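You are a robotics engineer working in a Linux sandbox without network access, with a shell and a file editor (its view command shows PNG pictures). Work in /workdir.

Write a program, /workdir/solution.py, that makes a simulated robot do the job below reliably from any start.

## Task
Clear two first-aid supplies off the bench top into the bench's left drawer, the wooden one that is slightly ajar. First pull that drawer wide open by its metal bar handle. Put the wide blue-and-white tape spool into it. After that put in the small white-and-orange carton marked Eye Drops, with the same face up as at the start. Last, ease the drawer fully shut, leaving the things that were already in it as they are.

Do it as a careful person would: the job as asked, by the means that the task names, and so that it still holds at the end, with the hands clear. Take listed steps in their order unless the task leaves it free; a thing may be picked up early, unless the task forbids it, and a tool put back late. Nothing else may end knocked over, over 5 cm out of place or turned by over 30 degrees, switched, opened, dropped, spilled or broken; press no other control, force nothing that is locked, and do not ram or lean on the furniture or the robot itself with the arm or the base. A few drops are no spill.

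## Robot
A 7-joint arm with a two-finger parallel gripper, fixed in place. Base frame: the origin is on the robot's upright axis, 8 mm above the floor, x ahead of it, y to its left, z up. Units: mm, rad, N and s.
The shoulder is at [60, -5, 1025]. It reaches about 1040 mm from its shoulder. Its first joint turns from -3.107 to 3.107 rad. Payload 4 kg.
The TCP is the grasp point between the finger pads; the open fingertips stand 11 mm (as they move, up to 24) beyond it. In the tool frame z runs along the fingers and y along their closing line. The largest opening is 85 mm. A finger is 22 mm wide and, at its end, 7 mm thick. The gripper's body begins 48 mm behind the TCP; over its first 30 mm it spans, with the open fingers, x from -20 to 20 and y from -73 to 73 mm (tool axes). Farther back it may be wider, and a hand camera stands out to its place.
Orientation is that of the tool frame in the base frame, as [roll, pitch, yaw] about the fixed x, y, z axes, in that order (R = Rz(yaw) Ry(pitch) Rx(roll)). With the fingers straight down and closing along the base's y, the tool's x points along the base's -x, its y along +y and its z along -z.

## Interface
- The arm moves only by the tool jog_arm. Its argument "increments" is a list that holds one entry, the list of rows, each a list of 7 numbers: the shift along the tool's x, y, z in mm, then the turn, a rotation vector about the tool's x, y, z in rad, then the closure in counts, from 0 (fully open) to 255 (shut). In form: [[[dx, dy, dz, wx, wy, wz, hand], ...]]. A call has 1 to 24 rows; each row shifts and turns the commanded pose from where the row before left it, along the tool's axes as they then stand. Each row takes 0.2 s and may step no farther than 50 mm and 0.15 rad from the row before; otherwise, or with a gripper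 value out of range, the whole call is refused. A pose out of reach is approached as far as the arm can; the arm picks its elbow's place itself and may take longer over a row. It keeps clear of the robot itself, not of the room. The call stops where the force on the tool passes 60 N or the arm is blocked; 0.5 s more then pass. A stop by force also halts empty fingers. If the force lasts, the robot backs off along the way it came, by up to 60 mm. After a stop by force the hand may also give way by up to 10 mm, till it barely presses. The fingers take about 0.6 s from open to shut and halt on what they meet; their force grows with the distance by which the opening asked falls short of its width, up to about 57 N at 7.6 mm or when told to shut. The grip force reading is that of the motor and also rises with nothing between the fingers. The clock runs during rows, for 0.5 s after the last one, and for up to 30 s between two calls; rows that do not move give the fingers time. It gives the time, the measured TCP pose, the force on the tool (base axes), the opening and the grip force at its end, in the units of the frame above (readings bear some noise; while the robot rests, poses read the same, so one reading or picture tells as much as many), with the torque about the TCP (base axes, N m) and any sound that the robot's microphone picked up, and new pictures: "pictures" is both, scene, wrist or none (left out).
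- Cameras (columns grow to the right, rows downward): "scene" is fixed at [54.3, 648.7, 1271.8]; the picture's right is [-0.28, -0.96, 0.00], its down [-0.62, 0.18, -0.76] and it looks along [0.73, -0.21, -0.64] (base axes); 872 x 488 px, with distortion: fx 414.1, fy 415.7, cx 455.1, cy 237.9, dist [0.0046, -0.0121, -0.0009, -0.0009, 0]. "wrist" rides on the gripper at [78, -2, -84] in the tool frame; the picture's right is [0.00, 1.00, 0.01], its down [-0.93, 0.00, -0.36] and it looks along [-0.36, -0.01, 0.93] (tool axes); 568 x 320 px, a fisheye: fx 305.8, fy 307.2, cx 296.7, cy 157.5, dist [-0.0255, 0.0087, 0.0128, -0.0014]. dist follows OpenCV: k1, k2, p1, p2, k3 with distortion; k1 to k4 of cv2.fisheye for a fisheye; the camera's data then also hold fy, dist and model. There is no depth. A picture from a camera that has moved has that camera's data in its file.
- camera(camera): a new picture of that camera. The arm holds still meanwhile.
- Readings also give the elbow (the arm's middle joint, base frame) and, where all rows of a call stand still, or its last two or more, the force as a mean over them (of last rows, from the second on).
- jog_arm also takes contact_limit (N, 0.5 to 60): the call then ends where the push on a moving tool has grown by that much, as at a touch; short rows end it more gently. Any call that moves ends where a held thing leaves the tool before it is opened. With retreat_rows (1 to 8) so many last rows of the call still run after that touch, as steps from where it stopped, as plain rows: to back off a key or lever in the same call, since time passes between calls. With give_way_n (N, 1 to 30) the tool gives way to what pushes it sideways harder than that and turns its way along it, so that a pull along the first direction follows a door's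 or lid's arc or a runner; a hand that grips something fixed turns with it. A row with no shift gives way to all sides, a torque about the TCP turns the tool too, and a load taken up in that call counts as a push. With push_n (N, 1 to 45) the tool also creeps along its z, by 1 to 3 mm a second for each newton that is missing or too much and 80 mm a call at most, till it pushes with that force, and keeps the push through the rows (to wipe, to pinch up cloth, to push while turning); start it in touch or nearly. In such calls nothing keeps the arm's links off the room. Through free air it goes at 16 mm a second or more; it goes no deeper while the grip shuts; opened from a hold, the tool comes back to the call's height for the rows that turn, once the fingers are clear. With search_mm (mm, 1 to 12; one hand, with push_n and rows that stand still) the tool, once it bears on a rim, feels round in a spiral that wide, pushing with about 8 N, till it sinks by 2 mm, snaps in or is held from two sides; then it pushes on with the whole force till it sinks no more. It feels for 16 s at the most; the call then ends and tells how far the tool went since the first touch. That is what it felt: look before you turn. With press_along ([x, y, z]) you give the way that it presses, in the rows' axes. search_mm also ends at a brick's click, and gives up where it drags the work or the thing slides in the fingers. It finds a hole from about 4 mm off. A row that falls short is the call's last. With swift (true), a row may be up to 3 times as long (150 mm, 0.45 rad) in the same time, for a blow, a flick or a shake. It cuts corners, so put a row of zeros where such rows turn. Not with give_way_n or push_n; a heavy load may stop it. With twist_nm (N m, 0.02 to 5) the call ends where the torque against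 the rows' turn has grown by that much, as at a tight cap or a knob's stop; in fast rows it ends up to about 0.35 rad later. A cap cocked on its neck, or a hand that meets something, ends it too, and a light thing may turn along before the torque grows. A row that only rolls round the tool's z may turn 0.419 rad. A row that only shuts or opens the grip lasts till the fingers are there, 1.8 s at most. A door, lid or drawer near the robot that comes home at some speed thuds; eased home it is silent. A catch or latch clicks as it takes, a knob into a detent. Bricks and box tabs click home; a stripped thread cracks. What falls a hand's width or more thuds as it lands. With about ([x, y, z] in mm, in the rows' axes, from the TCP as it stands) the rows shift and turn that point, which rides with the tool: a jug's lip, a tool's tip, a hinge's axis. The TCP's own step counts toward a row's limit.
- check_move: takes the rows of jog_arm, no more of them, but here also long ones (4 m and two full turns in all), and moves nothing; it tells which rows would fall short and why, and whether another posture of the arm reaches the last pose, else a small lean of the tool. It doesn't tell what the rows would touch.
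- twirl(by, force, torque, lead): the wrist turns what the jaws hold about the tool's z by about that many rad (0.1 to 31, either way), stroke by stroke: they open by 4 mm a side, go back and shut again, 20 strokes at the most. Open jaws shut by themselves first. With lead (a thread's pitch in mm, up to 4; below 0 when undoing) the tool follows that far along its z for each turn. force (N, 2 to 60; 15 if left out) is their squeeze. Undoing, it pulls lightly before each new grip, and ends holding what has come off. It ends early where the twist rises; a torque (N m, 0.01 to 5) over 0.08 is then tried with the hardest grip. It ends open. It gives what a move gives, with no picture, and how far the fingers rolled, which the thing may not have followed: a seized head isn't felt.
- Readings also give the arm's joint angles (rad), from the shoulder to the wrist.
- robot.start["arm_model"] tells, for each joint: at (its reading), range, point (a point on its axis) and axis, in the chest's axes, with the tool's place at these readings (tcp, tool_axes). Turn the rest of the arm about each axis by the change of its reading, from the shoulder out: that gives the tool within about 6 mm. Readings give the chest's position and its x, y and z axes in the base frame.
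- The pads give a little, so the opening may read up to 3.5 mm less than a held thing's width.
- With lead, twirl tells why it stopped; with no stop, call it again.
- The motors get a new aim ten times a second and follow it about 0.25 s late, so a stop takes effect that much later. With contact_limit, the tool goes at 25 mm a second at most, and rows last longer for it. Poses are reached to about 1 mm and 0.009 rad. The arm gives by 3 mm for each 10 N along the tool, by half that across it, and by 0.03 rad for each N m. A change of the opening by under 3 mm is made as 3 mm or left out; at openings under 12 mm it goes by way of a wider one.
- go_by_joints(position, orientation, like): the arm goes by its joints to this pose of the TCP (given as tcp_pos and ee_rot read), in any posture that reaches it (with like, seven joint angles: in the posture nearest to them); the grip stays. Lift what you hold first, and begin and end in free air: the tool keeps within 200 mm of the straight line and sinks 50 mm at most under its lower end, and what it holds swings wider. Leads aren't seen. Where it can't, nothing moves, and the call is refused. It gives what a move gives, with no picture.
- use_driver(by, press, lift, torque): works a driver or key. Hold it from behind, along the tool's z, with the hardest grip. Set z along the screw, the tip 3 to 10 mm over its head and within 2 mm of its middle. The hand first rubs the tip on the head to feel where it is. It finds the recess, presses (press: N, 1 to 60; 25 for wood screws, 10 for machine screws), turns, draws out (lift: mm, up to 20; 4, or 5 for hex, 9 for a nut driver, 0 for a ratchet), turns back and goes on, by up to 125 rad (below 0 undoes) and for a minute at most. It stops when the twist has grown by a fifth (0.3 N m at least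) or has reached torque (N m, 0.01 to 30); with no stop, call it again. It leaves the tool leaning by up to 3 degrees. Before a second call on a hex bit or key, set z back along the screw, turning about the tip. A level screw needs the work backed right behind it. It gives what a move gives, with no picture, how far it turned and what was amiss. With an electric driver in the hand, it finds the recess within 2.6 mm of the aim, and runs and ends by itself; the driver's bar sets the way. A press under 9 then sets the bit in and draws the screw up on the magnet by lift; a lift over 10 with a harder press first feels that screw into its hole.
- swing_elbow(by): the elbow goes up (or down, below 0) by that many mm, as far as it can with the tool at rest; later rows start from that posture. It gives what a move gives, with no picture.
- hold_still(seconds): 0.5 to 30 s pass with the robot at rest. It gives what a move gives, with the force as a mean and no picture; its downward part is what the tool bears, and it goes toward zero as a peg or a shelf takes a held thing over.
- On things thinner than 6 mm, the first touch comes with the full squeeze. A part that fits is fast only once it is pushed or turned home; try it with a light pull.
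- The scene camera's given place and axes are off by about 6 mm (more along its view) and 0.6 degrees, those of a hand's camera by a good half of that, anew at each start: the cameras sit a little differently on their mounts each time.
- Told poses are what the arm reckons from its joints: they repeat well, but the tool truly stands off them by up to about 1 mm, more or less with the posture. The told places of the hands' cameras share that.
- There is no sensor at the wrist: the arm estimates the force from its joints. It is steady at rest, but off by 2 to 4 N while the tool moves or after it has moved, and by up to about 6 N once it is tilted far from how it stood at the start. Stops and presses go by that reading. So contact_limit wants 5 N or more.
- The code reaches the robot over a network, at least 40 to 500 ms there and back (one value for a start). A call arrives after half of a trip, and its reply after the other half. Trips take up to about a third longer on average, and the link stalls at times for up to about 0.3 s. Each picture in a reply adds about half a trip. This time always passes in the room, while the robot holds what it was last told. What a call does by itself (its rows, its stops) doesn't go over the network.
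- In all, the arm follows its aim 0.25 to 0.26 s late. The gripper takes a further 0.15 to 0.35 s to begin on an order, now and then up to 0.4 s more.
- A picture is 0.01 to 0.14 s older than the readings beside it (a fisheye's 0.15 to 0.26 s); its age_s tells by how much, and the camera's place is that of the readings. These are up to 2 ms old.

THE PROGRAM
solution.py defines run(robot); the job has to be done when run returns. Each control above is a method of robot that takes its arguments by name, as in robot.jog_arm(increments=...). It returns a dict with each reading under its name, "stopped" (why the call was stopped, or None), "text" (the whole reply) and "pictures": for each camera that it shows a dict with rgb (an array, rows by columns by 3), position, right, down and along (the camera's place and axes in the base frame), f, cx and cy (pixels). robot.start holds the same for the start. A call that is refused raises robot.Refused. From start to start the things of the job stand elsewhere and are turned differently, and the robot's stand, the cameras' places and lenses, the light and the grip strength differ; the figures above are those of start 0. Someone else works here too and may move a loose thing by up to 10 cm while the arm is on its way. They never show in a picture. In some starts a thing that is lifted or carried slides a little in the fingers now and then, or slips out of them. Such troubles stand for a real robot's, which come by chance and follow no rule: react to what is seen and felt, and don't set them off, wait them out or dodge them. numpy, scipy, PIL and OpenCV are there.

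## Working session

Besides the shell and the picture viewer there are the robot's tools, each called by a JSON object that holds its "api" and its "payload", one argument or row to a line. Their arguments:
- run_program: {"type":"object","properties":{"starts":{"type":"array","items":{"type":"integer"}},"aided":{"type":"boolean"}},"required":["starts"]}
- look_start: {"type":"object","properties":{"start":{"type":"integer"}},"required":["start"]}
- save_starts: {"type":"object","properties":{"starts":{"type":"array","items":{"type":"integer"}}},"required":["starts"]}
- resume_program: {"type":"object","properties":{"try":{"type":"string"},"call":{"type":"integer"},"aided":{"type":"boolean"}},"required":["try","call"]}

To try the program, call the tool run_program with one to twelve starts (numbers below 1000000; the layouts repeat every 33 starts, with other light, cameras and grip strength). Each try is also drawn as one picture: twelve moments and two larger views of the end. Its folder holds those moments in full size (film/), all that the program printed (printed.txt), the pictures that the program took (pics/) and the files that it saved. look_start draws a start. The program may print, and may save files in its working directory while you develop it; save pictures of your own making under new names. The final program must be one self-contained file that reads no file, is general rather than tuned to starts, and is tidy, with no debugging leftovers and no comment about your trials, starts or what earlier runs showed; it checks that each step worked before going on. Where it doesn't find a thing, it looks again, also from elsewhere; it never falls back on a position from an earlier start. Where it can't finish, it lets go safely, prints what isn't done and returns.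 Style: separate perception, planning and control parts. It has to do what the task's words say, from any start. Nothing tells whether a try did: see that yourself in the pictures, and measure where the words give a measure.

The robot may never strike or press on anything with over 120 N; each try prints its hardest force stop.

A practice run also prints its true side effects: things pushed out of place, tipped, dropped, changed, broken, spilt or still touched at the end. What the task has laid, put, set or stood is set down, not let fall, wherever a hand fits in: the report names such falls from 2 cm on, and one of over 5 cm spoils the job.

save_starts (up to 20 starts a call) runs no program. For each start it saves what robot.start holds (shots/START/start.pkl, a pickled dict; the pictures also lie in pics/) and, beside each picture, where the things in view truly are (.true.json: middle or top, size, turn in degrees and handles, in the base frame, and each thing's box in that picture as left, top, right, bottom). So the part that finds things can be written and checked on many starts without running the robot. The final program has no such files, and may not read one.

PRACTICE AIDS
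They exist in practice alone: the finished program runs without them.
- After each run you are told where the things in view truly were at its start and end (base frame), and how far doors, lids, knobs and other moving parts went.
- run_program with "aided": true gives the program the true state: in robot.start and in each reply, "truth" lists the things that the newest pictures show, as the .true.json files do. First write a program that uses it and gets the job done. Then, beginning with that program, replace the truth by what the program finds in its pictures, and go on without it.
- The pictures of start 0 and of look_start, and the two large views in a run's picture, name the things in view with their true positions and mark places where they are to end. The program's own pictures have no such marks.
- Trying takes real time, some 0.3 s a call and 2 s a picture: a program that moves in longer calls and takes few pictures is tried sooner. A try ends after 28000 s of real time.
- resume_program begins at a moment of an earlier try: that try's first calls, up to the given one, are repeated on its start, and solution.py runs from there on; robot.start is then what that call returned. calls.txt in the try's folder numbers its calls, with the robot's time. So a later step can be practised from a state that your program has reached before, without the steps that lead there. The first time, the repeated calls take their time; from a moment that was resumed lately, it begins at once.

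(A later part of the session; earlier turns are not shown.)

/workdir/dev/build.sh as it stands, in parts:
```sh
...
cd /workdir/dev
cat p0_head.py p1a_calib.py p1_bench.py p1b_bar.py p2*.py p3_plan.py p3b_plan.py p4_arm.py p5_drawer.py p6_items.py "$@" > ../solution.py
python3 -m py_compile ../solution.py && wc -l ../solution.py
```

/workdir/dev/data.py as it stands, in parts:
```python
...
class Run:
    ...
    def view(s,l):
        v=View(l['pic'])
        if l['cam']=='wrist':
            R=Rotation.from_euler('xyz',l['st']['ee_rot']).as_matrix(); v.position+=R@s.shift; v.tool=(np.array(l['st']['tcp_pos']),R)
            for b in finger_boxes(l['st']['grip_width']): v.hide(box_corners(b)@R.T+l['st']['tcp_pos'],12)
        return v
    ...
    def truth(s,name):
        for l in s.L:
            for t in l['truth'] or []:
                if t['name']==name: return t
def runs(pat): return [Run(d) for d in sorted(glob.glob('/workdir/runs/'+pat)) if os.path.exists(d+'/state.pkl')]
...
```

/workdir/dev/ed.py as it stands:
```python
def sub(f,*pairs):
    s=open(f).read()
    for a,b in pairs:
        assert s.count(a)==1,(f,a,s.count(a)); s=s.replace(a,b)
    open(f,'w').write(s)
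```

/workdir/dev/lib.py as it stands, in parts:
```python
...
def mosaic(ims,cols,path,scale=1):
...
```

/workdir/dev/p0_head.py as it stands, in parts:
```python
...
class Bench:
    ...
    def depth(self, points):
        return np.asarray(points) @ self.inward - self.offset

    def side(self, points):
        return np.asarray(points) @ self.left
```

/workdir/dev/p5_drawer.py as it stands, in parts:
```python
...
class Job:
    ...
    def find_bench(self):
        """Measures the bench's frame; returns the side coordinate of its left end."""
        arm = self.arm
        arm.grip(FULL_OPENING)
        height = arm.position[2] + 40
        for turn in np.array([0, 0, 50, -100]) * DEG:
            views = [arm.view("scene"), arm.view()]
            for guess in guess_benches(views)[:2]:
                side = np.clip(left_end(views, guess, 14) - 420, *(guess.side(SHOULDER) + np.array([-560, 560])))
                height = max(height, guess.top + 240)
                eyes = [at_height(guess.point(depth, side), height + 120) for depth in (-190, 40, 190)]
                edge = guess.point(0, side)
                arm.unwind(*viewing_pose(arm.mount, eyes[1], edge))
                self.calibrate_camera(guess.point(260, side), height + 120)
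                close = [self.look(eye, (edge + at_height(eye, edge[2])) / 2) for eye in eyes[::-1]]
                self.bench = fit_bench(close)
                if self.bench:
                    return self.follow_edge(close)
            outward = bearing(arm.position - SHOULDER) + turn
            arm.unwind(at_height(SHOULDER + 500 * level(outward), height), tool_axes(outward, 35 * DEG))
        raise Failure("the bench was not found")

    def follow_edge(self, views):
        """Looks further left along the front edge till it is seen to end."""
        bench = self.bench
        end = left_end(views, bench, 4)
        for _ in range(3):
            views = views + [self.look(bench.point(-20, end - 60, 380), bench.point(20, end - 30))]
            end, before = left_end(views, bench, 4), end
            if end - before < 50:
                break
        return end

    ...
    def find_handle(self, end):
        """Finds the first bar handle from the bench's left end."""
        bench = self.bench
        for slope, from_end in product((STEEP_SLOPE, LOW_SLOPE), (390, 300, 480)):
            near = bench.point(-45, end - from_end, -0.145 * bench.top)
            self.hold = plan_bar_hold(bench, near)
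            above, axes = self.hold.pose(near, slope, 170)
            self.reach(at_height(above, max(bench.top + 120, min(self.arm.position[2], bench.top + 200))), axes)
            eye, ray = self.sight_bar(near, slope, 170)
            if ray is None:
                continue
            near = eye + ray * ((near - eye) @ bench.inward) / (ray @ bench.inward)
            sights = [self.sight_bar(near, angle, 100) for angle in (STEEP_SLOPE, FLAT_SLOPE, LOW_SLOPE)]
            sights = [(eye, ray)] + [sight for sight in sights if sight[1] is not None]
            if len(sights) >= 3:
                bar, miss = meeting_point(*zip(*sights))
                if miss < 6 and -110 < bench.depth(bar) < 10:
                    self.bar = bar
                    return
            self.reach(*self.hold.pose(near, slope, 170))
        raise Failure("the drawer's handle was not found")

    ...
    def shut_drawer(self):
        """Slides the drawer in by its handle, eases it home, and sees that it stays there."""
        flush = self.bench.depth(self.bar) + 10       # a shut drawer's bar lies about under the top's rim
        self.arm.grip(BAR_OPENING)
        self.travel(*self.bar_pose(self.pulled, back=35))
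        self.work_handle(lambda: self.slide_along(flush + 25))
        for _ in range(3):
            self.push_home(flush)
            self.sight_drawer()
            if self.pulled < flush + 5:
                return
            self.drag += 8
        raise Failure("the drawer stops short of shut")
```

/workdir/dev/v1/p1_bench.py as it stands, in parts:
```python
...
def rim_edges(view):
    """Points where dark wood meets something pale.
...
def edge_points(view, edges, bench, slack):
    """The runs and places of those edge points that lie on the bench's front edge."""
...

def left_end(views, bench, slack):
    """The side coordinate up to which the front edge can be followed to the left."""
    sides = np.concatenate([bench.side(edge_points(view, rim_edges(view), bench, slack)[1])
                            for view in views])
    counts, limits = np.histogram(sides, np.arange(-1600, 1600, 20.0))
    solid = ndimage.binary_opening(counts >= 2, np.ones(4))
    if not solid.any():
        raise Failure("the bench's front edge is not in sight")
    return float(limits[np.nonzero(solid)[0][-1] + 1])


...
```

{"api": "run_program", "payload": {
  "starts": [45,46,50,52,53,54,55,56],
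  "aided": true
}}

```text
start 45: the program ran to its end; ended at 836 s after 601 calls; force stops 0; side effects: eye drops was dropped, not set down; picture: runs/042_start45/film.png
truly, at the start (base frame, mm): left bench drawer middle [851.0, 31.0, 584.0], slid to 41.5 (shut 0.0, open 342.0); tape spool middle [632.0, -78.0, 726.0], turned -73.0 degrees; eye drop carton middle [841.0, -58.0, 728.0], turned 64.0 degrees
truly, at the end (base frame, mm): left bench drawer middle [878.0, 0.0, 584.0], slid to -0.0 (shut 0.0, open 342.0)
truly, parts that move: left bench drawer slides from 0 (shut) to 342 (open) mm: 41.5 at the start, -0 to 342 on the way, -0 at the end; right bench drawer slides from 0 (shut) to 342 (open) mm: 0 at the start, 0 to 0 on the way, 0 at the end
Trying again: the item slipped out of the fingers.
Trying again: the item slipped out of the fingers.
Trying again: the carton is no longer where it was seen.
Trying again: the item slipped out of the fingers.
The spool and the carton are in the drawer, and it is shut.

start 46: the program ran to its end; ended at 760 s after 528 calls; force stops 0; side effects: eye drops was dropped, not set down; picture: runs/042_start46/film.png
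truly, at the start (base frame, mm): left bench drawer middle [837.0, -60.0, 577.0], slid to 41.6 (shut 0.0, open 343.0); tape spool middle [793.0, 40.0, 718.0], turned -22.0 degrees; eye drop carton middle [830.0, -95.0, 720.0], turned 152.0 degrees
truly, at the end (base frame, mm): left bench drawer middle [869.0, -87.0, 577.0], slid to -0.0 (shut 0.0, open 343.0)
truly, parts that move: left bench drawer slides from 0 (shut) to 343 (open) mm: 41.6 at the start, -0 to 342.9 on the way, -0 at the end
Trying again: the item slipped out of the fingers.
Trying again: the item slipped out of the fingers.
The spool and the carton are in the drawer, and it is shut.

start 50: the program ran to its end; ended at 1104 s after 831 calls; force stops 0; side effects: none; picture: runs/042_start50/film.png
truly, at the start (base frame, mm): left bench drawer middle [844.0, 57.0, 596.0], slid to 37.7 (shut 0.0, open 311.0); tape spool middle [831.0, -208.0, 740.0], turned -111.0 degrees; eye drop carton middle [736.0, -138.0, 742.0], turned -136.0 degrees
truly, at the end (base frame, mm): left bench drawer middle [872.0, 31.0, 596.0], slid to 0.0 (shut 0.0, open 311.0)
truly, parts that move: left bench drawer slides from 0 (shut) to 311 (open) mm: 37.7 at the start, -0 to 311.1 on the way, 0 at the end; right bench drawer slides from 0 (shut) to 311 (open) mm: 0 at the start, 0 to 0 on the way, 0 at the end; thermometer button slides from 0 (shut) to 1 (open) mm: -0 at the start, -0 to -0 on the way, -0 at the end; dial turns from 0 (shut) to 355 (open) degrees: 0 at the start, 0 to 0 on the way, 0 at the end
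Trying again: the item slipped out of the fingers.
Trying again: the hand was held up on its way.
Trying again: the hand was held up on its way.
Trying again: the item slipped out of the fingers.
The spool and the carton are in the drawer, and it is shut.

start 52: the program ran to its end; ended at 59 s after 46 calls; force stops 0; side effects: none; picture: runs/042_start52/film.png
truly, at the start (base frame, mm): left bench drawer middle [895.0, 83.0, 589.0], slid to 42.7 (shut 0.0, open 353.0); tape spool middle [747.0, -225.0, 729.0], turned -93.0 degrees; eye drop carton middle [633.0, -123.0, 731.0], turned 51.0 degrees
truly, at the end (base frame, mm): left bench drawer middle [895.0, 83.0, 589.0], slid to 42.7 (shut 0.0, open 353.0); tape spool middle [747.0, -225.0, 729.0], turned -93.0 degrees; eye drop carton middle [633.0, -123.0, 731.0], turned 51.0 degrees
truly, parts that move: left bench drawer slides from 0 (shut) to 353 (open) mm: 42.7 at the start, 42.7 to 42.7 on the way, 42.7 at the end
Stopped: the drawer's handle was not found. Not done: opening the drawer, putting in the tape spool, putting in the eye drop carton, shutting the drawer.

start 53: the program ran to its end; ended at 681 s after 519 calls; force stops 0; side effects: tape spool was dropped, not set down; tape spool was let fall 17 cm into its place; picture: runs/042_start53/film.png
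truly, at the start (base frame, mm): left bench drawer middle [806.0, -284.0, 511.0], slid to 37.3 (shut 0.0, open 308.0); tape spool middle [747.0, -161.0, 634.0], turned 96.0 degrees; eye drop carton middle [768.0, -283.0, 635.0], turned -84.0 degrees
truly, at the end (base frame, mm): left bench drawer middle [834.0, -309.0, 511.0], slid to -0.0 (shut 0.0, open 308.0)
truly, parts that move: left bench drawer slides from 0 (shut) to 308 (open) mm: 37.3 at the start, -0 to 307.6 on the way, -0 at the end; right bench drawer slides from 0 (shut) to 308 (open) mm: 0 at the start, 0 to 0 on the way, 0 at the end
Trying again: the item slipped out of the fingers.
Trying again: the hand was held up on its way.
Trying again: the item slipped out of the fingers.
The spool and the carton are in the drawer, and it is shut.

start 54: the program ran to its end; ended at 793 s after 586 calls; force stops 0; side effects: none; picture: runs/042_start54/film.png
truly, at the start (base frame, mm): left bench drawer middle [534.0, -631.0, 687.0], slid to 42.5 (shut 0.0, open 351.0); tape spool middle [629.0, -548.0, 851.0], turned 178.0 degrees; eye drop carton middle [231.0, -674.0, 852.0], turned -146.0 degrees
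truly, at the end (base frame, mm): left bench drawer middle [539.0, -674.0, 687.0], slid to 0.0 (shut 0.0, open 351.0)
truly, parts that move: left bench drawer slides from 0 (shut) to 351 (open) mm: 42.5 at the start, -0 to 350.6 on the way, 0 at the end
Trying again: the item slipped out of the fingers.
Trying again: the item slipped out of the fingers.
The spool and the carton are in the drawer, and it is shut.

start 55: the program ran to its end; ended at 1039 s after 691 calls; force stops 0; side effects: eye drops was dropped, not set down; tape spool was dropped, not set down; tape spool was let fall 20 cm into its place; picture: runs/042_start55/film.png
truly, at the start (base frame, mm): left bench drawer middle [852.0, 117.0, 584.0], slid to 41.4 (shut 0.0, open 342.0); tape spool middle [1025.0, 44.0, 725.0], turned -129.0 degrees; eye drop carton middle [619.0, -43.0, 725.0], turned -124.0 degrees
truly, at the end (base frame, mm): left bench drawer middle [882.0, 88.0, 584.0], slid to -0.0 (shut 0.0, open 342.0)
truly, parts that move: left bench drawer slides from 0 (shut) to 342 (open) mm: 41.4 at the start, -0 to 341.7 on the way, -0 at the end; right bench drawer slides from 0 (shut) to 342 (open) mm: 0 at the start, 0 to 0 on the way, 0 at the end
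Trying again: the item slipped out of the fingers.
Trying again: the fingers met something on their way round the spool.
Trying again: the fingers met something on their way round the spool.
Trying again: the hand was held up on its way.
Trying again: the item slipped out of the fingers.
Trying again: the hand was held up on its way.
The spool and the carton are in the drawer, and it is shut.

start 56: the program ran to its end; ended at 504 s after 359 calls; force stops 0; side effects: tape spool was dropped, not set down; tape spool was let fall 19 cm into its place; picture: runs/042_start56/film.png
truly, at the start (base frame, mm): left bench drawer middle [185.0, 846.0, 594.0], slid to 42.3 (shut 0.0, open 349.0); tape spool middle [61.0, 861.0, 740.0], turned -52.0 degrees; eye drop carton middle [205.0, 794.0, 740.0], turned -79.0 degrees
truly, at the end (base frame, mm): left bench drawer middle [164.0, 540.0, 594.0], slid to 349.1 (shut 0.0, open 349.0); tape spool middle [247.0, 542.0, 585.0], turned -147.0 degrees; left drawer of the bench top [168.0, 598.0, 565.0], turned -4.0 degrees; eye drop carton middle [205.0, 794.0, 740.0], turned -79.0 degrees; gauze roll middle [-73.0, 472.0, 579.0]; gauze roll middle [-65.0, 542.0, 578.0]; narrow tablet strip middle [55.0, 458.0, 567.0], turned 14.0 degrees; narrow tablet strip middle [14.0, 582.0, 567.0], turned -20.0 degrees; ear drop carton middle [159.0, 454.0, 579.0], turned 45.0 degrees; narrow tape spool middle [-94.0, 667.0, 572.0], turned -32.0 degrees; nose drop carton middle [153.0, 555.0, 579.0], turned -12.0 degrees; narrow tape spool middle [-28.0, 731.0, 572.0], turned 42.0 degrees; burn gel carton middle [163.0, 652.0, 579.0], turned -29.0 degrees; narrow tablet strip middle [75.0, 725.0,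 567.0], turned 34.0 degrees
truly, parts that move: left bench drawer slides from 0 (shut) to 349 (open) mm: 42.3 at the start, 42.3 to 349.1 on the way, 349.1 at the end
Trying again: the item slipped out of the fingers.
Trying again: no free place for the spool is within reach.
Trying again: no free place for the spool is within reach.
Trying again: no free place for the spool is within reach.
Trying again: no free place for the spool is within reach.
Trying again: no free place for the spool is within reach.
Trying again: no free place for the spool is within reach.
Trying again: no free place for the spool is within reach.
Trying again: no free place for the spool is within reach.
Trying again: no free place for the spool is within reach.
Trying again: no free place for the spool is within reach.
Trying again: no free place for the spool is within reach.
Stopped: the spool could not be set down in the drawer. Not done: putting in the tape spool, putting in the eye drop carton, shutting the drawer.
```

```bash
cd /workdir/dev; grep "<<" ../runs/042_start52/trace.txt | grep -v plan_bar | cut -c1-170 | head -30; cat > t_x.py <<'EOF'
from data import *
r=runs('042_start52')[0]; print(r.truth('left bench drawer'),r.truth('tape spool'))
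mosaic([np.asarray(l['pic']['rgb']) for l in r.L[3:12]],3,'b.png',0.85)
EOF
python3 t_x.py
```

```text
<< left_end 700.0
<< camera_shift array([-1.5, 4. , 3.5])
<< calibrate_camera None
<< fit_bench Bench(yaw=(-0.7229528330223973), offset=(447.6776764548313), top=(717.983772641389))
<< left_end 840.0
<< left_end 840.0
<< follow_edge 840.0
<< find_bench 840.0
<< sight_bar (array([539.5, 278.8, 798.2]), None)
<< sight_bar (array([597.6, 347.3, 798.4]), None)
<< sight_bar (array([522. , 232.7, 781.2]), None)
<< sight_bar (array([515.6, 298.6, 763.7]), None)
<< sight_bar (array([576.6, 366.1, 764.6]), None)
<< sight_bar (array([500.7, 251. , 750.9]), None)
<< FAIL find_handle the drawer's handle was not found
<< FAIL open_drawer the drawer's handle was not found
<< let_go None
<< give_up None
{'name': 'left bench drawer', 'centre': [895.0, 83.0, 589.0], 'handles': [[727.0, 229.0, 613.0]], 'moves': 'slides', 'axis': [-0.75, 0.66, 0.0], 'now': 42.7, 'shut_open': [0.0, 353.0]} {'name': 'tape spool', 'centre': [747.0, -225.0, 729.0], 'size': [44.0, 44.0, 24.0], 'yaw': -93.0, 'tilt': 0, 'foot_top_z': [717.0, 741.0]}
```

View /workdir/pics/b.png

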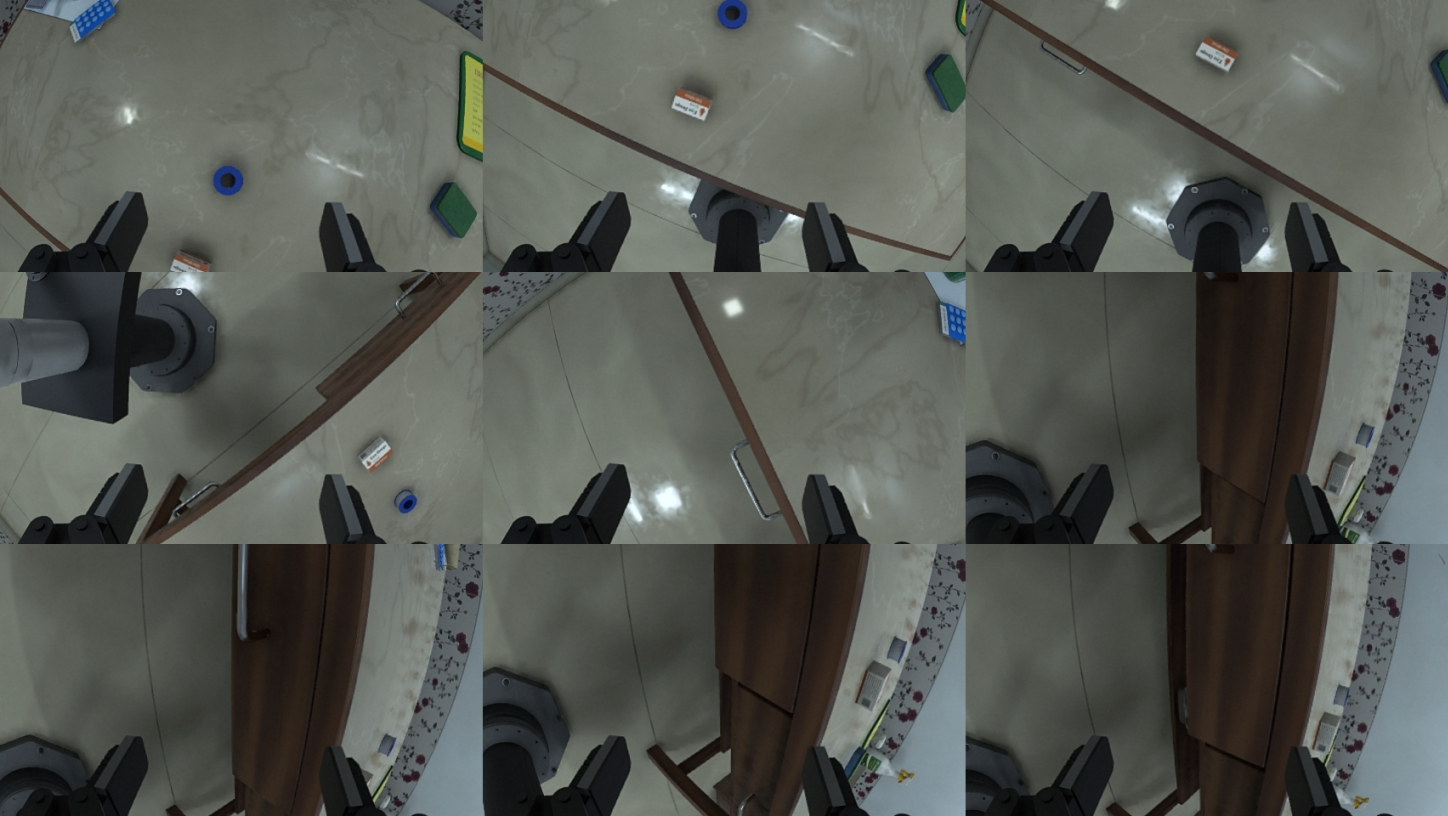

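```bash
cd /workdir/dev && cat > t_x.py <<'EOF'
from data import *
np.set_printoptions(precision=1,suppress=True,linewidth=200)
o=[]
for d in sorted(glob.glob('/workdir/runs/0[1-4]*/state.pkl')):
    if d<'/workdir/runs/019': continue
    r=Run(os.path.dirname(d)); B=r.bench; t=r.truth('left bench drawer')
    V=[r.view(l) for l in r.L[3:] if l['tag'] in('find_bench','follow_edge') and l['cam']=='wrist']
    if not t or len(V)<4: continue
    s=B.side(np.array(t['handles'][0])); P=edge_points(V[-1],rim_edges(V[-1]),B,14)[1]
    o.append('%s %d/%d d%.1f'%(r.name.replace('start',''),left_end(V,B,4)-s,left_end(V,B,10)-s,np.median(B.depth(P))))
    if r.name=='042_start52':
        for v in V:
            P=edge_points(v,rim_edges(v),B,14)[1]; print([(k,int(m.sum()),round(float(np.median(B.depth(P[m]))),1)) for k in range(-200,1200,100) if (m:=(B.side(P)>=k)&(B.side(P)<k+100)).any()])
print(*o,sep=' | ')
EOF
python3 t_x.py
```

```text
[(-100, 11, 0.2), (0, 8, 0.3), (100, 68, 0.2), (200, 74, 0.4), (300, 75, 0.4), (400, 68, 0.3), (500, 61, 0.2), (600, 45, 0.3), (700, 40, 0.4), (800, 13, 0.5)]
[(-100, 49, -0.3), (0, 30, -0.4), (100, 75, -0.4), (200, 86, -0.4), (300, 81, -0.4), (400, 75, -0.5), (500, 62, -0.4), (600, 50, -0.4), (700, 40, -0.3), (800, 8, -0.2)]
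[(-200, 12, 0.6), (-100, 51, 0.5), (0, 63, 0.3), (100, 77, 0.2), (200, 80, 0.2), (300, 82, 0.0), (400, 71, -0.0), (500, 69, 0.1), (600, 44, 0.0), (700, 23, -0.0)]
[(600, 54, -4.2), (700, 91, -4.2), (800, 90, -4.3), (900, 76, -4.5), (1000, 6, -4.7)]
019_1 368/368 d-1.0 | 019_10 376/376 d-3.6 | 019_11 393/393 d-0.3 | 019_12 416/416 d0.6 | 019_2 427/427 d1.3 | 019_3 379/379 d-1.9 | 019_4 381/381 d0.8 | 019_5 382/382 d0.0 | 019_6 380/380 d0.2 | 019_7 420/420 d1.8 | 019_8 429/429 d-3.4 | 019_9 402/402 d-0.1 | 020_13 422/422 d2.4 | 020_14 408/408 d-1.3 | 020_15 434/434 d-3.1 | 020_16 421/421 d-0.7 | 020_17 378/378 d1.5 | 020_18 369/369 d3.0 | 020_19 429/429 d-0.1 | 020_20 363/363 d1.9 | 020_23 424/424 d-0.9 | 020_24 381/381 d-0.2 | 020_25 374/374 d0.8 | 020_26 363/363 d-4.7 | 027_16 421/421 d-0.6 | 027_17 378/378 d1.5 | 027_18 369/369 d2.8 | 027_5 382/382 d0.2 | 028_18 369/369 d2.8 | 028_20 363/363 d2.6 | 028_27 367/367 d1.6 | 028_28 413/413 d-2.0 | 031_23 424/424 d-1.0 | 031_28 413/413 d-2.0 | 031_3 379/379 d-2.2 | 031_30 362/362 d0.9 | 031_31 412/412 d1.6 | 031_32 386/386 d-0.7 | 034_33 367/367 d-2.8 | 034_34 371/371 d2.5 | 034_35 427/427 d0.1 | 034_36 383/383 d-0.7 | 034_37 381/381 d-0.9 | 034_38 381/381 d-1.3 | 034_39 384/384 d3.4 | 034_40 417/417 d-0.2 | 040_35 427/427 d-0.3 | 040_36 383/383 d-1.0 | 040_39 384/384 d3.2 | 040_41 431/431 d-1.0 | 040_42 401/401 d-1.0 | 040_43 382/382 d-1.1 | 041_44 372/372 d-0.2 | 041_45 414/414 d-1.3 | 041_46 403/403 d2.3 | 041_47 410/410 d-1.1 | 041_48 417/417 d-1.1 | 041_49 402/402 d-0.1 | 041_50 376/376 d-1.5 | 041_51 369/369 d1.7 | 042_45 414/414 d-2.1 | 042_46 403/403 d2.6 | 042_50 376/376 d-1.2 | 042_52 187/367 d-4.3 | 042_53 363/363 d2.2 | 042_54 425/425 d1.9 | 042_55 403/403 d0.2 | 042_56 428/448 d-0.1
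```

```bash
cd /workdir/dev && python3 - <<'EOF'
from ed import sub
sub('p1_bench.py',("def left_end(views, bench, slack):","def left_end(views, bench):"),
("""    sides = np.concatenate([bench.side(edge_points(view, rim_edges(view), bench, slack)[1])
                            for view in views])
""","""    sides = np.concatenate([bench.side(edge_points(view, rim_edges(view), bench, 14.0)[1]) for view in views])
"""))
sub('p5_drawer.py',("left_end(views, guess, 14)","left_end(views, guess)"),
("end = left_end(views, bench, 4)\n","end = left_end(views, bench)\n"),("left_end(views, bench, 4), end","left_end(views, bench), end"),
("(390, 300, 480)","(390, 290, 480, 190)"),("flush + 5:","flush + 7:"))
EOF
sed -i 's/left_end(V,B,4)-s,left_end(V,B,10)-s,np.median(B.depth(P))))/left_end(V,B)-s,0,0))/; s/^print(\*o.*/print(sorted(int(x.split()[1].split("\/")[0]) for x in o))/; s/042_start52/none/' t_x.py; python3 t_x.py; python3 t_ev.py 042 60 | grep -v "fit None" | sed 's/ top\[0 0 1\]//; s/size\[[^]]*\]//; s/  */ /g' | grep -v "FAIL set_down the item sl" | tr '\n' ';' | sed 's/==/\n==/g'
```

```text
[362, 363, 363, 363, 363, 367, 367, 367, 368, 369, 369, 369, 369, 371, 372, 374, 376, 376, 376, 378, 378, 379, 379, 380, 381, 381, 381, 381, 382, 382, 382, 383, 383, 384, 384, 386, 393, 401, 402, 402, 403, 403, 403, 408, 410, 412, 413, 413, 414, 414, 416, 417, 417, 420, 421, 421, 422, 424, 424, 425, 427, 427, 427, 429, 429, 431, 434, 448]

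== 042_start45; INJECT 2 5; FAIL carry the item slipped out of the fingers; new [[606,164,556]]; fit spool foot[606 163 556] up[0 0 1] yaw26 ; grasp lean0 ; TRUE@32 tape [607 163 569] yaw-41 tilt0 [556 582]; set_down True; new []; TRUE@47 tape [752 22 726] yaw-152 tilt0 [713 739]; fit spool foot[752 23 713] up[0 0 1] yaw74 ; grasp lean0 ; set_down True; fit spool foot[522 122 556 ] up[0 0 1] yaw26 ; stow None; TRUE@63 tape [523 122 569] yaw-128 tilt0 [556 582]; fit carton foot[840 -56 713] up[0 0 1] yaw64 ; grasp lean16 ; INJECT 2 5; FAIL carry the item slipped out of the fingers; new [[616,180,556],[630,142,556]]; fit carton foot[619 175 556] up[0 0 1] yaw116 ; grasp lean0 ; FAIL take the carton is no longer where it was seen; new [[591,233,556],[616,201,556]]; fit carton foot[590 227 556] up[0 0 1] yaw116 ; grasp lean0 ; FAIL close_on the item slipped out of the fingers; new [[588,233,556],[616,204,556]]; fit carton foot[590 229 556] up[0 0 1] yaw115 ; grasp lean0 ; set_down True; new []; TRUE@105 eye [739 7 728] yaw56 tilt0 [713 743]; fit carton foot[738 8 713] up[0 0 1] yaw55 ; grasp lean0 ; set_down True; fit carton foot[603 154 556 ] up[0 0 1] yaw85 ; stow None; TRUE@121 eye [ 828 -105 571] yaw86 tilt0 [556 586];
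== 042_start46; INJECT 3 7; FAIL carry the item slipped out of the fingers; TRUE@27 tape [651 187 562] yaw-7 tilt0 [549 575]; new [[651,188,548]]; fit spool foot[650 188 549] up[0 0 1] yaw84 ; grasp lean0 ; set_down True; TRUE@37 tape [ 709 -139 718] yaw-50 tilt0 [705 731]; new []; fit spool foot[ 709 -137 705 ] up[0 0 1] yaw54 ; grasp lean0 ; set_down True; TRUE@58 tape [596 71 562] yaw12 tilt0 [549 575]; fit spool foot[596 72 548] up[0 0 1] yaw18 ; stow None; fit carton foot[830 -94 705 ] up[0 0 1] yaw153 ; grasp lean16 ; INJECT 0 5; FAIL carry the item slipped out of the fingers; TRUE@73 eye [454 56 563] yaw151 tilt0 [549 578]; new [[449,61,548],[487,47,548]]; fit carton foot[453 56 548] up[0 0 1] yaw151 ; grasp lean0 ; set_down True; TRUE@83 eye [ 713 -143 720] yaw80 tilt0 [705 734]; new []; fit carton foot[ 713 -141 705 ] up[0 0 1] yaw80 ; grasp lean0 ; set_down True; TRUE@104 eye [509 -13 563] yaw-145 tilt0 [549 578]; fit carton foot[509 -12 548] up[0 0 1] yaw-145 ; stow None; TRUE@109 eye [ 769 -237 563] yaw-145 tilt0 [549 578];
== 042_start50; INJECT 4 7; FAIL carry the item slipped out of the fingers; TRUE@27 tape [671 276 585] yaw-103 tilt90 [561 610]; new [[676,280,567],[704,411,567],[670,432,567]]; fit spool foot[672 276 569] up[0 1 0] yaw76 ; grasp lean0 ; set_down True; TRUE@37 tape [739 1 745] yaw167 tilt90 [723 767]; new []; fit spool foot[740 1 724] up[0 1 0] yaw-13 ; grasp lean-30 TIP; FAIL set_down the hand was held up on its way; TRUE@67 tape [ 728 -148 775] yaw-137 tilt90 [752 797]; TRUE@73 tape [ 790 -221 745] yaw2 tilt90 [719 771]; fit spool foot[ 791 -221 724] up[0 1 0] yaw2 ; grasp lean12 ; set_down True; TRUE@95 tape [ 685 -346 744] yaw-44 tilt90 [718 770]; fit spool foot[ 686 -346 724] up[0 1 0] yaw137 ; grasp lean-30 TIP; FAIL set_down the hand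 was held up on its way; TRUE@118 tape [830 5 740] yaw38 tilt0 [726 753]; fit spool foot[831 5 724] up[0 0 1] yaw60 ; grasp lean12 ; set_down True; TRUE@129 tape [503 147 580] yaw85 tilt0 [567 593]; fit spool foot[503 148 566] up[0 0 1] yaw6 ; stow None; fit carton foot[ 738 -138 724] up[0 0 1] yaw-137 ; grasp lean0 ; INJECT 7 9; FAIL carry the item slipped out of the fingers; TRUE@143 eye [691 78 742] yaw-147 tilt0 [726 757]; new []; fit carton foot[691 77 724] up[0 0 1] yaw-147 ; grasp lean0 ; set_down True; TRUE@159 eye [663 318 582] yaw-59 tilt0 [567 597]; fit carton foot[663 319 566] up[0 0 1] yaw-59 ; stow None; TRUE@164 eye [889 105 582] yaw-59 tilt0 [567 597];
== 042_start52;
== 042_start53; INJECT 3 6; FAIL carry the item slipped out of the fingers; TRUE@27 tape [ 480 -227 498] yaw-65 tilt180 [486 509]; new [[484,-228,485]]; fit spool foot[ 481 -227 487] up[0 0 1] yaw10 ; grasp lean0 ; FAIL set_down the hand was held up on its way; new [[551,-252,485],[493,-352,485],[537,-338,485]]; fit spool foot[ 552 -256 486] up[0 0 1] yaw-2 ; grasp lean32 ; set_down True; TRUE@44 tape [ 639 -382 634] yaw15 tilt180 [623 645]; new []; fit spool foot[ 641 -382 622] up[0 0 1] yaw34 ; grasp lean0 ; set_down True; fit spool foot[ 492 -246 487 ] up[0 0 1] yaw-1 ; stow None; fit carton foot[ 769 -283 622] up[0 0 1] yaw-84 ; grasp lean12 ; INJECT 2 5; FAIL carry the item slipped out of the fingers; new []; fit carton foot[ 710 -245 622] up[0 0 1] yaw-85 ; grasp lean0 ; set_down True; fit carton foot[ 570 -165 486] up[0 0 1] yaw34 ; stow None; TRUE@100 eye [ 800 -369 499] yaw34 tilt0 [486 511];
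== 042_start54; INJECT 3 5; FAIL carry the item slipped out of the fingers; TRUE@26 tape [ 361 -409 675] yaw-147 tilt90 [648 701]; new [[363,-408,654]]; fit spool foot[ 361 -411 653] up[0 1 0] yaw32 ; grasp lean32 ; set_down True; TRUE@36 tape [ 519 -630 856] yaw-98 tilt90 [830 881]; new []; fit spool foot[ 520 -630 835] up[0 1 0] yaw-98 ; grasp lean60 TIP; set_down True; TRUE@56 tape [ 339 -609 851] yaw-38 tilt180 [836 867]; fit spool foot[ 340 -609 835] up[0 0 1] yaw85 ; grasp lean0 ; set_down True; fit spool foot[ 563 -276 654] up[0 0 1] yaw-6 ; stow None; fit carton foot[ 231 -675 835] up[0 0 1] yaw-146 ; grasp lean8 ; INJECT 2 5; FAIL carry the item slipped out of the fingers; new [[313,-402,654],[350,-419,654]]; fit carton foot[ 309 -401 655] up[0 0 1] yaw-24 ; grasp lean12 ; set_down True; new []; fit carton foot[ 361 -597 835] up[0 0 1] yaw-83 ; grasp lean0 ; set_down True; fit carton foot[ 407 -354 654] up[0 0 1] yaw-8 ; stow None; TRUE@118 eye [ 448 -702 670] yaw-8 tilt0 [654 686];
== 042_start55; INJECT 0 4; FAIL carry the item slipped out of the fingers; TRUE@37 tape [637 219 570] yaw-40 tilt0 [557 584]; new [[637,218,556]]; fit spool foot[637 219 555] up[0 0 1] yaw63 ; grasp lean-12 ; FAIL take the fingers met something on their way round th; new [[637,218,556]]; fit spool foot[637 219 555] up[0 0 1] yaw63 ; grasp lean-12 ; FAIL take the fingers met something on their way round th; new [[637,218,556]]; fit spool foot[637 219 554] up[0 0 1] yaw63 ; grasp lean-12 ; FAIL set_down the hand was held up on its way; TRUE@56 tape [561 271 570] yaw-119 tilt0 [557 584]; new [[564,272,556]]; fit spool foot[560 271 556 ] up[0 0 1] yaw71 ; grasp lean0 ; set_down True; TRUE@66 eye [566 -50 725] yaw-128 tilt0 [711 739]; new []; fit spool foot[749 -42 710] up[0 0 1] yaw-1 ;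 grasp lean0 ; set_down True; TRUE@87 tape [616 244 570] yaw9 tilt0 [557 584]; fit spool foot[616 244 556] up[0 0 1] yaw35 ; stow None; fit carton foot[565 -50 710] up[0 0 1] yaw-128 ; grasp lean0 ; INJECT 1 5; FAIL carry the item slipped out of the fingers; TRUE@102 eye [543 143 570] yaw-149 tilt0 [557 584]; new [[548,134,556]]; fit carton foot[543 143 555] up[0 0 1] yaw-149 ; grasp lean0 ; FAIL set_down the hand was held up on its way; TRUE@110 eye [653 121 725] yaw66 tilt0 [711 739]; new []; fit carton foot[653 122 710] up[0 0 1] yaw66 ; grasp lean0 ; set_down True; TRUE@126 eye [523 177 570] yaw141 tilt0 [557 584]; fit carton foot[523 177 555] up[0 0 1] yaw141 ; stow None; TRUE@131 eye [769 -61 570] yaw141 tilt0 [557 584];
== 042_start56; INJECT 0 4; FAIL carry the item slipped out of the fingers; TRUE@27 tape [247 542 585] yaw-147 tilt90 [559 611]; new [[243,543,564]]; fit spool foot[245 542 564] up[0 1 0] yaw33 ; grasp lean0 ; FAIL move_item no free place for the spool is within reac; new [[243,543,564]]; fit spool foot[245 542 563] up[0 1 0] yaw33 ; grasp lean0 ; FAIL move_item no free place for the spool is within reac; new [[243,543,564]]; fit spool foot[245 542 564] up[0 1 0] yaw33 ; grasp lean0 ; FAIL move_item no free place for the spool is within reac; new [[243,543,564]]; fit spool foot[245 542 564] up[0 1 0] yaw33 ; grasp lean0 ; FAIL move_item no free place for the spool is within reac; new [[243,543,564]]; fit spool foot[245 542 564] up[0 1 0] yaw33 ; grasp lean0 ; FAIL move_item no free place for the spool is within reac; new [[243,543,564]]; fit spool foot[245 542 564] up[0 1 0] yaw33 ; grasp lean0 ; FAIL move_item no free place for the spool is within reac; new [[243,543,564]]; fit spool foot[245 542 564] up[0 1 0] yaw33 ; grasp lean0 ; FAIL move_item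 no free place for the spool is within reac; new [[243,543,564]]; fit spool foot[245 541 563] up[0 1 0] yaw32 ; grasp lean0 ; FAIL move_item no free place for the spool is within reac; new [[243,543,564]]; fit spool foot[245 542 564] up[0 1 0] yaw33 ; grasp lean0 ; FAIL move_item no free place for the spool is within reac; new [[243,543,564]]; fit spool foot[245 542 563] up[0 1 0] yaw33 ; grasp lean0 ; FAIL move_item no free place for the spool is within reac; new [[243,543,564]]; fit spool foot[245 542 564] up[0 1 0] yaw33 ; grasp lean0 ; FAIL move_item no free place for the spool is within reac; FAIL stow the spool could not be set down in the drawer;
```

```bash
cd /workdir/dev && ls && wc -l p*.py && cat build.sh && cat p6_items.py
```

```text
build.sh
collect.py
collect_v1.py
cs
data.py
ed.py
explore1.py
fault.py
hf.py
hooks.py
lib.py
mkcases.py
n_fit.py
p0_head.py
p1_bench.py
p1a_calib.py
p1b_bar.py
p2_items.py
p3_plan.py
p3b_plan.py
p4_arm.py
p5_drawer.py
p6_items.py
reclose.py
reclose2.py
reopen.py
rep.py
t_bar.py
t_c.py
t_col.py
t_dr.py
t_edge.py
t_ev.py
t_faces.py
t_fing.py
t_fl.py
t_g.py
t_i.py
t_n.py
t_pl.py
t_q.py
t_reach.py
t_tr.py
t_v.py
t_x.py
v1
x_creep.py
x_crush.py
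x_push.py
x_regrab.py
x_thud.py
  205 p0_head.py
  100 p1_bench.py
   38 p1a_calib.py
   38 p1b_bar.py
  362 p2_items.py
  101 p3_plan.py
  200 p3b_plan.py
  112 p4_arm.py
  247 p5_drawer.py
  205 p6_items.py
 1608 total
#!/bin/sh
cd /workdir/dev
cat p0_head.py p1a_calib.py p1_bench.py p1b_bar.py p2*.py p3_plan.py p3b_plan.py p4_arm.py p5_drawer.py p6_items.py "$@" > ../solution.py
python3 -m py_compile ../solution.py && wc -l ../solution.py

    # -- finding the spool and the carton

    def map_drawer(self):
        """Looks along the open drawer and maps its floor."""
        bench = self.bench
        bar = self.bar - self.pulled * bench.inward
        views = []
        for side in bench.side(bar) + np.linspace(-230, 230, 5):
            spot = bench.point(-self.pulled / 2, side)
            views.append(self.look(spot + 160 * UP, spot - 160 * UP, direct=bool(views)))
        return Surface(views, bench, self.inside.area if self.inside else measure_drawer(views, bench, bar))

    def close_ups(self, spot):
        """Three views of a spot on the bench top from different sides."""
        offsets = np.array([[-25, 110, 215], [-25, -110, 215], [-130, 0, 215]]) @ spin(bearing(spot - SHOULDER)).T
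        return [self.look(spot + offset, spot, direct=count > 0) for count, offset in enumerate(offsets)]

    def find_on_top(self, model, known):
        """Looks for an item on the bench top from ever more places, and maps the top."""
        bench, middle = self.bench, self.bench.side(self.bar)
        area = Area(-10, 600, middle - 700, middle + 380, bench.top)
        for depth, asides in SURVEYS:
            survey = [self.look(bench.point(depth - 80, middle + aside, 380), bench.point(depth, middle + aside),
                                direct=False) for aside in asides]
            grid = Surface([], bench, area).points + 27 * UP
            for spot in spot_items(model, survey, grid, Surface.CELL):
                views = self.close_ups(at_height(spot, bench.top))
                item = fit_item(model, views, at_height(spot, bench.top), known)
                if item:
                    self.top = Surface(survey + views, bench, area)
                    return item, self.top
        return None

    def find_in_drawer(self, model, known):
        """Looks for a lost item among what has changed in the drawer."""
        inside = self.map_drawer()
        for spot in inside.newcomers(self.inside):
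            item = fit_item(model, inside.views, spot, known, in_drawer=True)
            if item:
                return item, inside
        return None

    def find(self, model, known):
        """An item and the map of what it lies on; one that was lost is first looked for under the hand."""
        searches = [self.find_on_top]
        if known:
            searches.insert(0 if self.bench.depth(self.arm.position) < 20 else 1, self.find_in_drawer)
        for search in 2 * searches:
            found = search(model, known)
            if found:
                return found
        raise Failure(f"the {model.name} was not found")

    # -- moving them

    def holding(self):
        return self.arm.squeeze > HOLDING_FORCE and self.arm.opening > 15

    def check_hold(self):
        if not self.holding():
            raise Failure("the item slipped out of the fingers")

    def over_top(self, grasp):
        """The tool's pose with the item at carrying height over its place."""
        return grasp.pose(at_height(grasp.item.foot, self.bench.top + CARRY_HEIGHT))

    def take(self, item, grasp, backdrop):
        """Grips an item after a last look at it."""
        arm = self.arm
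        self.travel(*self.over_top(grasp))
        arm.grip(grasp.width + APPROACH_GAP)
        self.reach(*grasp.pose(item.foot + CARRY_HEIGHT * UP), speed=100)
        arm.rest()
        seen, likeness = refine_item(item, [arm.view()], backdrop)
        if likeness < item.model.least_likeness - 0.1 or not seen.covers(item):
            raise Failure(f"the {item.model.name} is no longer where it was seen")
        position, axes = grasp.pose(seen.foot)
        if not arm.move(position, axes, speed=25, contact_limit=8):
            if not arm.is_at(position, axes, slack=8.0):
                raise Failure(f"the fingers met something on their way round the {item.model.name}")
            arm.move(arm.position + 3 * UP)
        self.close_on(grasp.width)

    def close_on(self, width):
        """Feels for the item's true width, then grips it lightly; small steps need a run-up."""
        arm = self.arm
        for opening in width + np.arange(2.0, -8.0, -2 / 3):
            arm.grip(opening)
            felt, touched = arm.opening, arm.squeeze > TOUCH_FORCE
            arm.grip(felt + 4)
            if touched:
                arm.grip(felt - GRIP_DEPTH)
                return self.check_hold()
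        raise Failure("the fingers closed on nothing")

    def carry(self, position, axes, speed=150.0):
        self.check_hold()
        arrived = self.arm.is_at(position, axes, 4.0) or self.arm.go(position, axes, speed)
        self.check_hold()
        if not arrived:
            raise Failure("the hand was held up on its way")

    def bring_over(self, release):
        """Carries the held item over its place; it crosses the top's edge only above the open drawer."""
        arm, bench, area, goal = self.arm, self.bench, self.inside.area, release.item.foot
        poses = [self.over_top(release)]
        if bench.depth(arm.position) * bench.depth(goal) < 0:
            side = np.clip(bench.side(arm.position + goal) / 2, area.right + 80, area.left - 80)
            poses.insert(0, release.pose(bench.point(0, side, CARRY_HEIGHT)))
        for position, axes in poses:
            if not arm.go(position, axes, speed=150) and self.holding() and not arm.reading["stopped"]:
                self.travel(position, axes)
            self.carry(position, axes)

    def set_down(self, release):
        """Lowers the held item till it is felt to stand and lets go; if it stops short, lifts it again."""
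        arm = self.arm
        self.bring_over(release)
        position, axes = release.pose(release.item.foot)
        self.carry(position + CARRY_HEIGHT * UP, axes)
        for height, speed, limit in ((16, 25, 8), (-25, CREEP, 6)):
            arm.move(position + height * UP, axes, speed, contact_limit=limit)
            self.check_hold()
        if arm.position[2] > position[2] + 14:
            self.carry(*self.over_top(release), speed=80)
            return False
        self.withdraw()
        return True

    def withdraw(self):
        """Opens the fingers just enough, takes the hand straight up and opens them fully."""
        arm = self.arm
        arm.grip(arm.opening + RELEASE_GAP)
        arm.move(arm.position + 45 * UP, speed=60)
        self.rise()
        arm.grip(FULL_OPENING)

    def let_go(self):
        """Sets down what is held right where the hand is."""
        if self.holding():
            self.arm.move(self.arm.position - 280 * UP, speed=15, contact_limit=8)

    def move_item(self, item, surface, fallen):
        """Takes an item one move further toward its place in the drawer; returns it as set down."""
        grasp, release = plan_move(item, surface, self.top, self.inside, fallen)
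        self.take(item, grasp, WOOD if surface.sunken else STONE)
        self.carry(*self.over_top(grasp), speed=80)
        if self.set_down(release):
            return release.item
        for other in (self.top, self.inside):
            other.rule_out(release.item, 20.0)
        self.set_down(grasp)
        raise Failure("something was in the way at the chosen place")

    def stow(self, model):
        """Puts an item into the open drawer with the same face up, and sees that it lies there so."""
        self.inside = self.inside or self.map_drawer()
        known = fallen = None
        for _ in range(MOST_MOVES):
            item, surface = self.find(model, known)
            known = known or item
            try:
                moved = self.move_item(item, surface, fallen)
            except Failure as failure:
                if isinstance(failure, OutOfReach) and surface.sunken:
                    print(f"Not set down properly: {failure}, which lies in the drawer as it fell.")
                    self.inside = surface
                    return
                print(f"Trying again: {failure}.")
                self.let_go()
                self.withdraw()
                continue
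            if surface.sunken:
                self.inside, fallen = self.map_drawer(), item
            elif moved.foot[2] < self.bench.top:
                inside = self.map_drawer()
                seen = fit_item(model, inside.views, moved.foot, known, in_drawer=True)
                if seen and seen.upright:
                    self.inside = inside
                    return
        raise Failure(f"the {model.name} could not be set down in the drawer")

    def give_up(self):
        """Leaves things safely as they are and draws the hand back."""
        arm = self.arm
        self.let_go()
        arm.grip(arm.opening + RELEASE_GAP)
        arm.move(arm.position - 60 * arm.axes[:, 2], speed=25, contact_limit=10)


def run(robot):
    job = Job(robot)
    steps = [("opening the drawer", job.open_drawer),
             ("putting in the tape spool", lambda: job.stow(spool_model())),
             ("putting in the eye drop carton", lambda: job.stow(carton_model())),
             ("shutting the drawer", job.shut_drawer)]
    for done, (_, step) in enumerate(steps):
        try:
            step()
        except (Failure, robot.Refused) as failure:
            print(f"Stopped: {failure}. Not done: {', '.join(name for name, _ in steps[done:])}.")
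            job.give_up()
            return
    print("The spool and the carton are in the drawer, and it is shut.")
```

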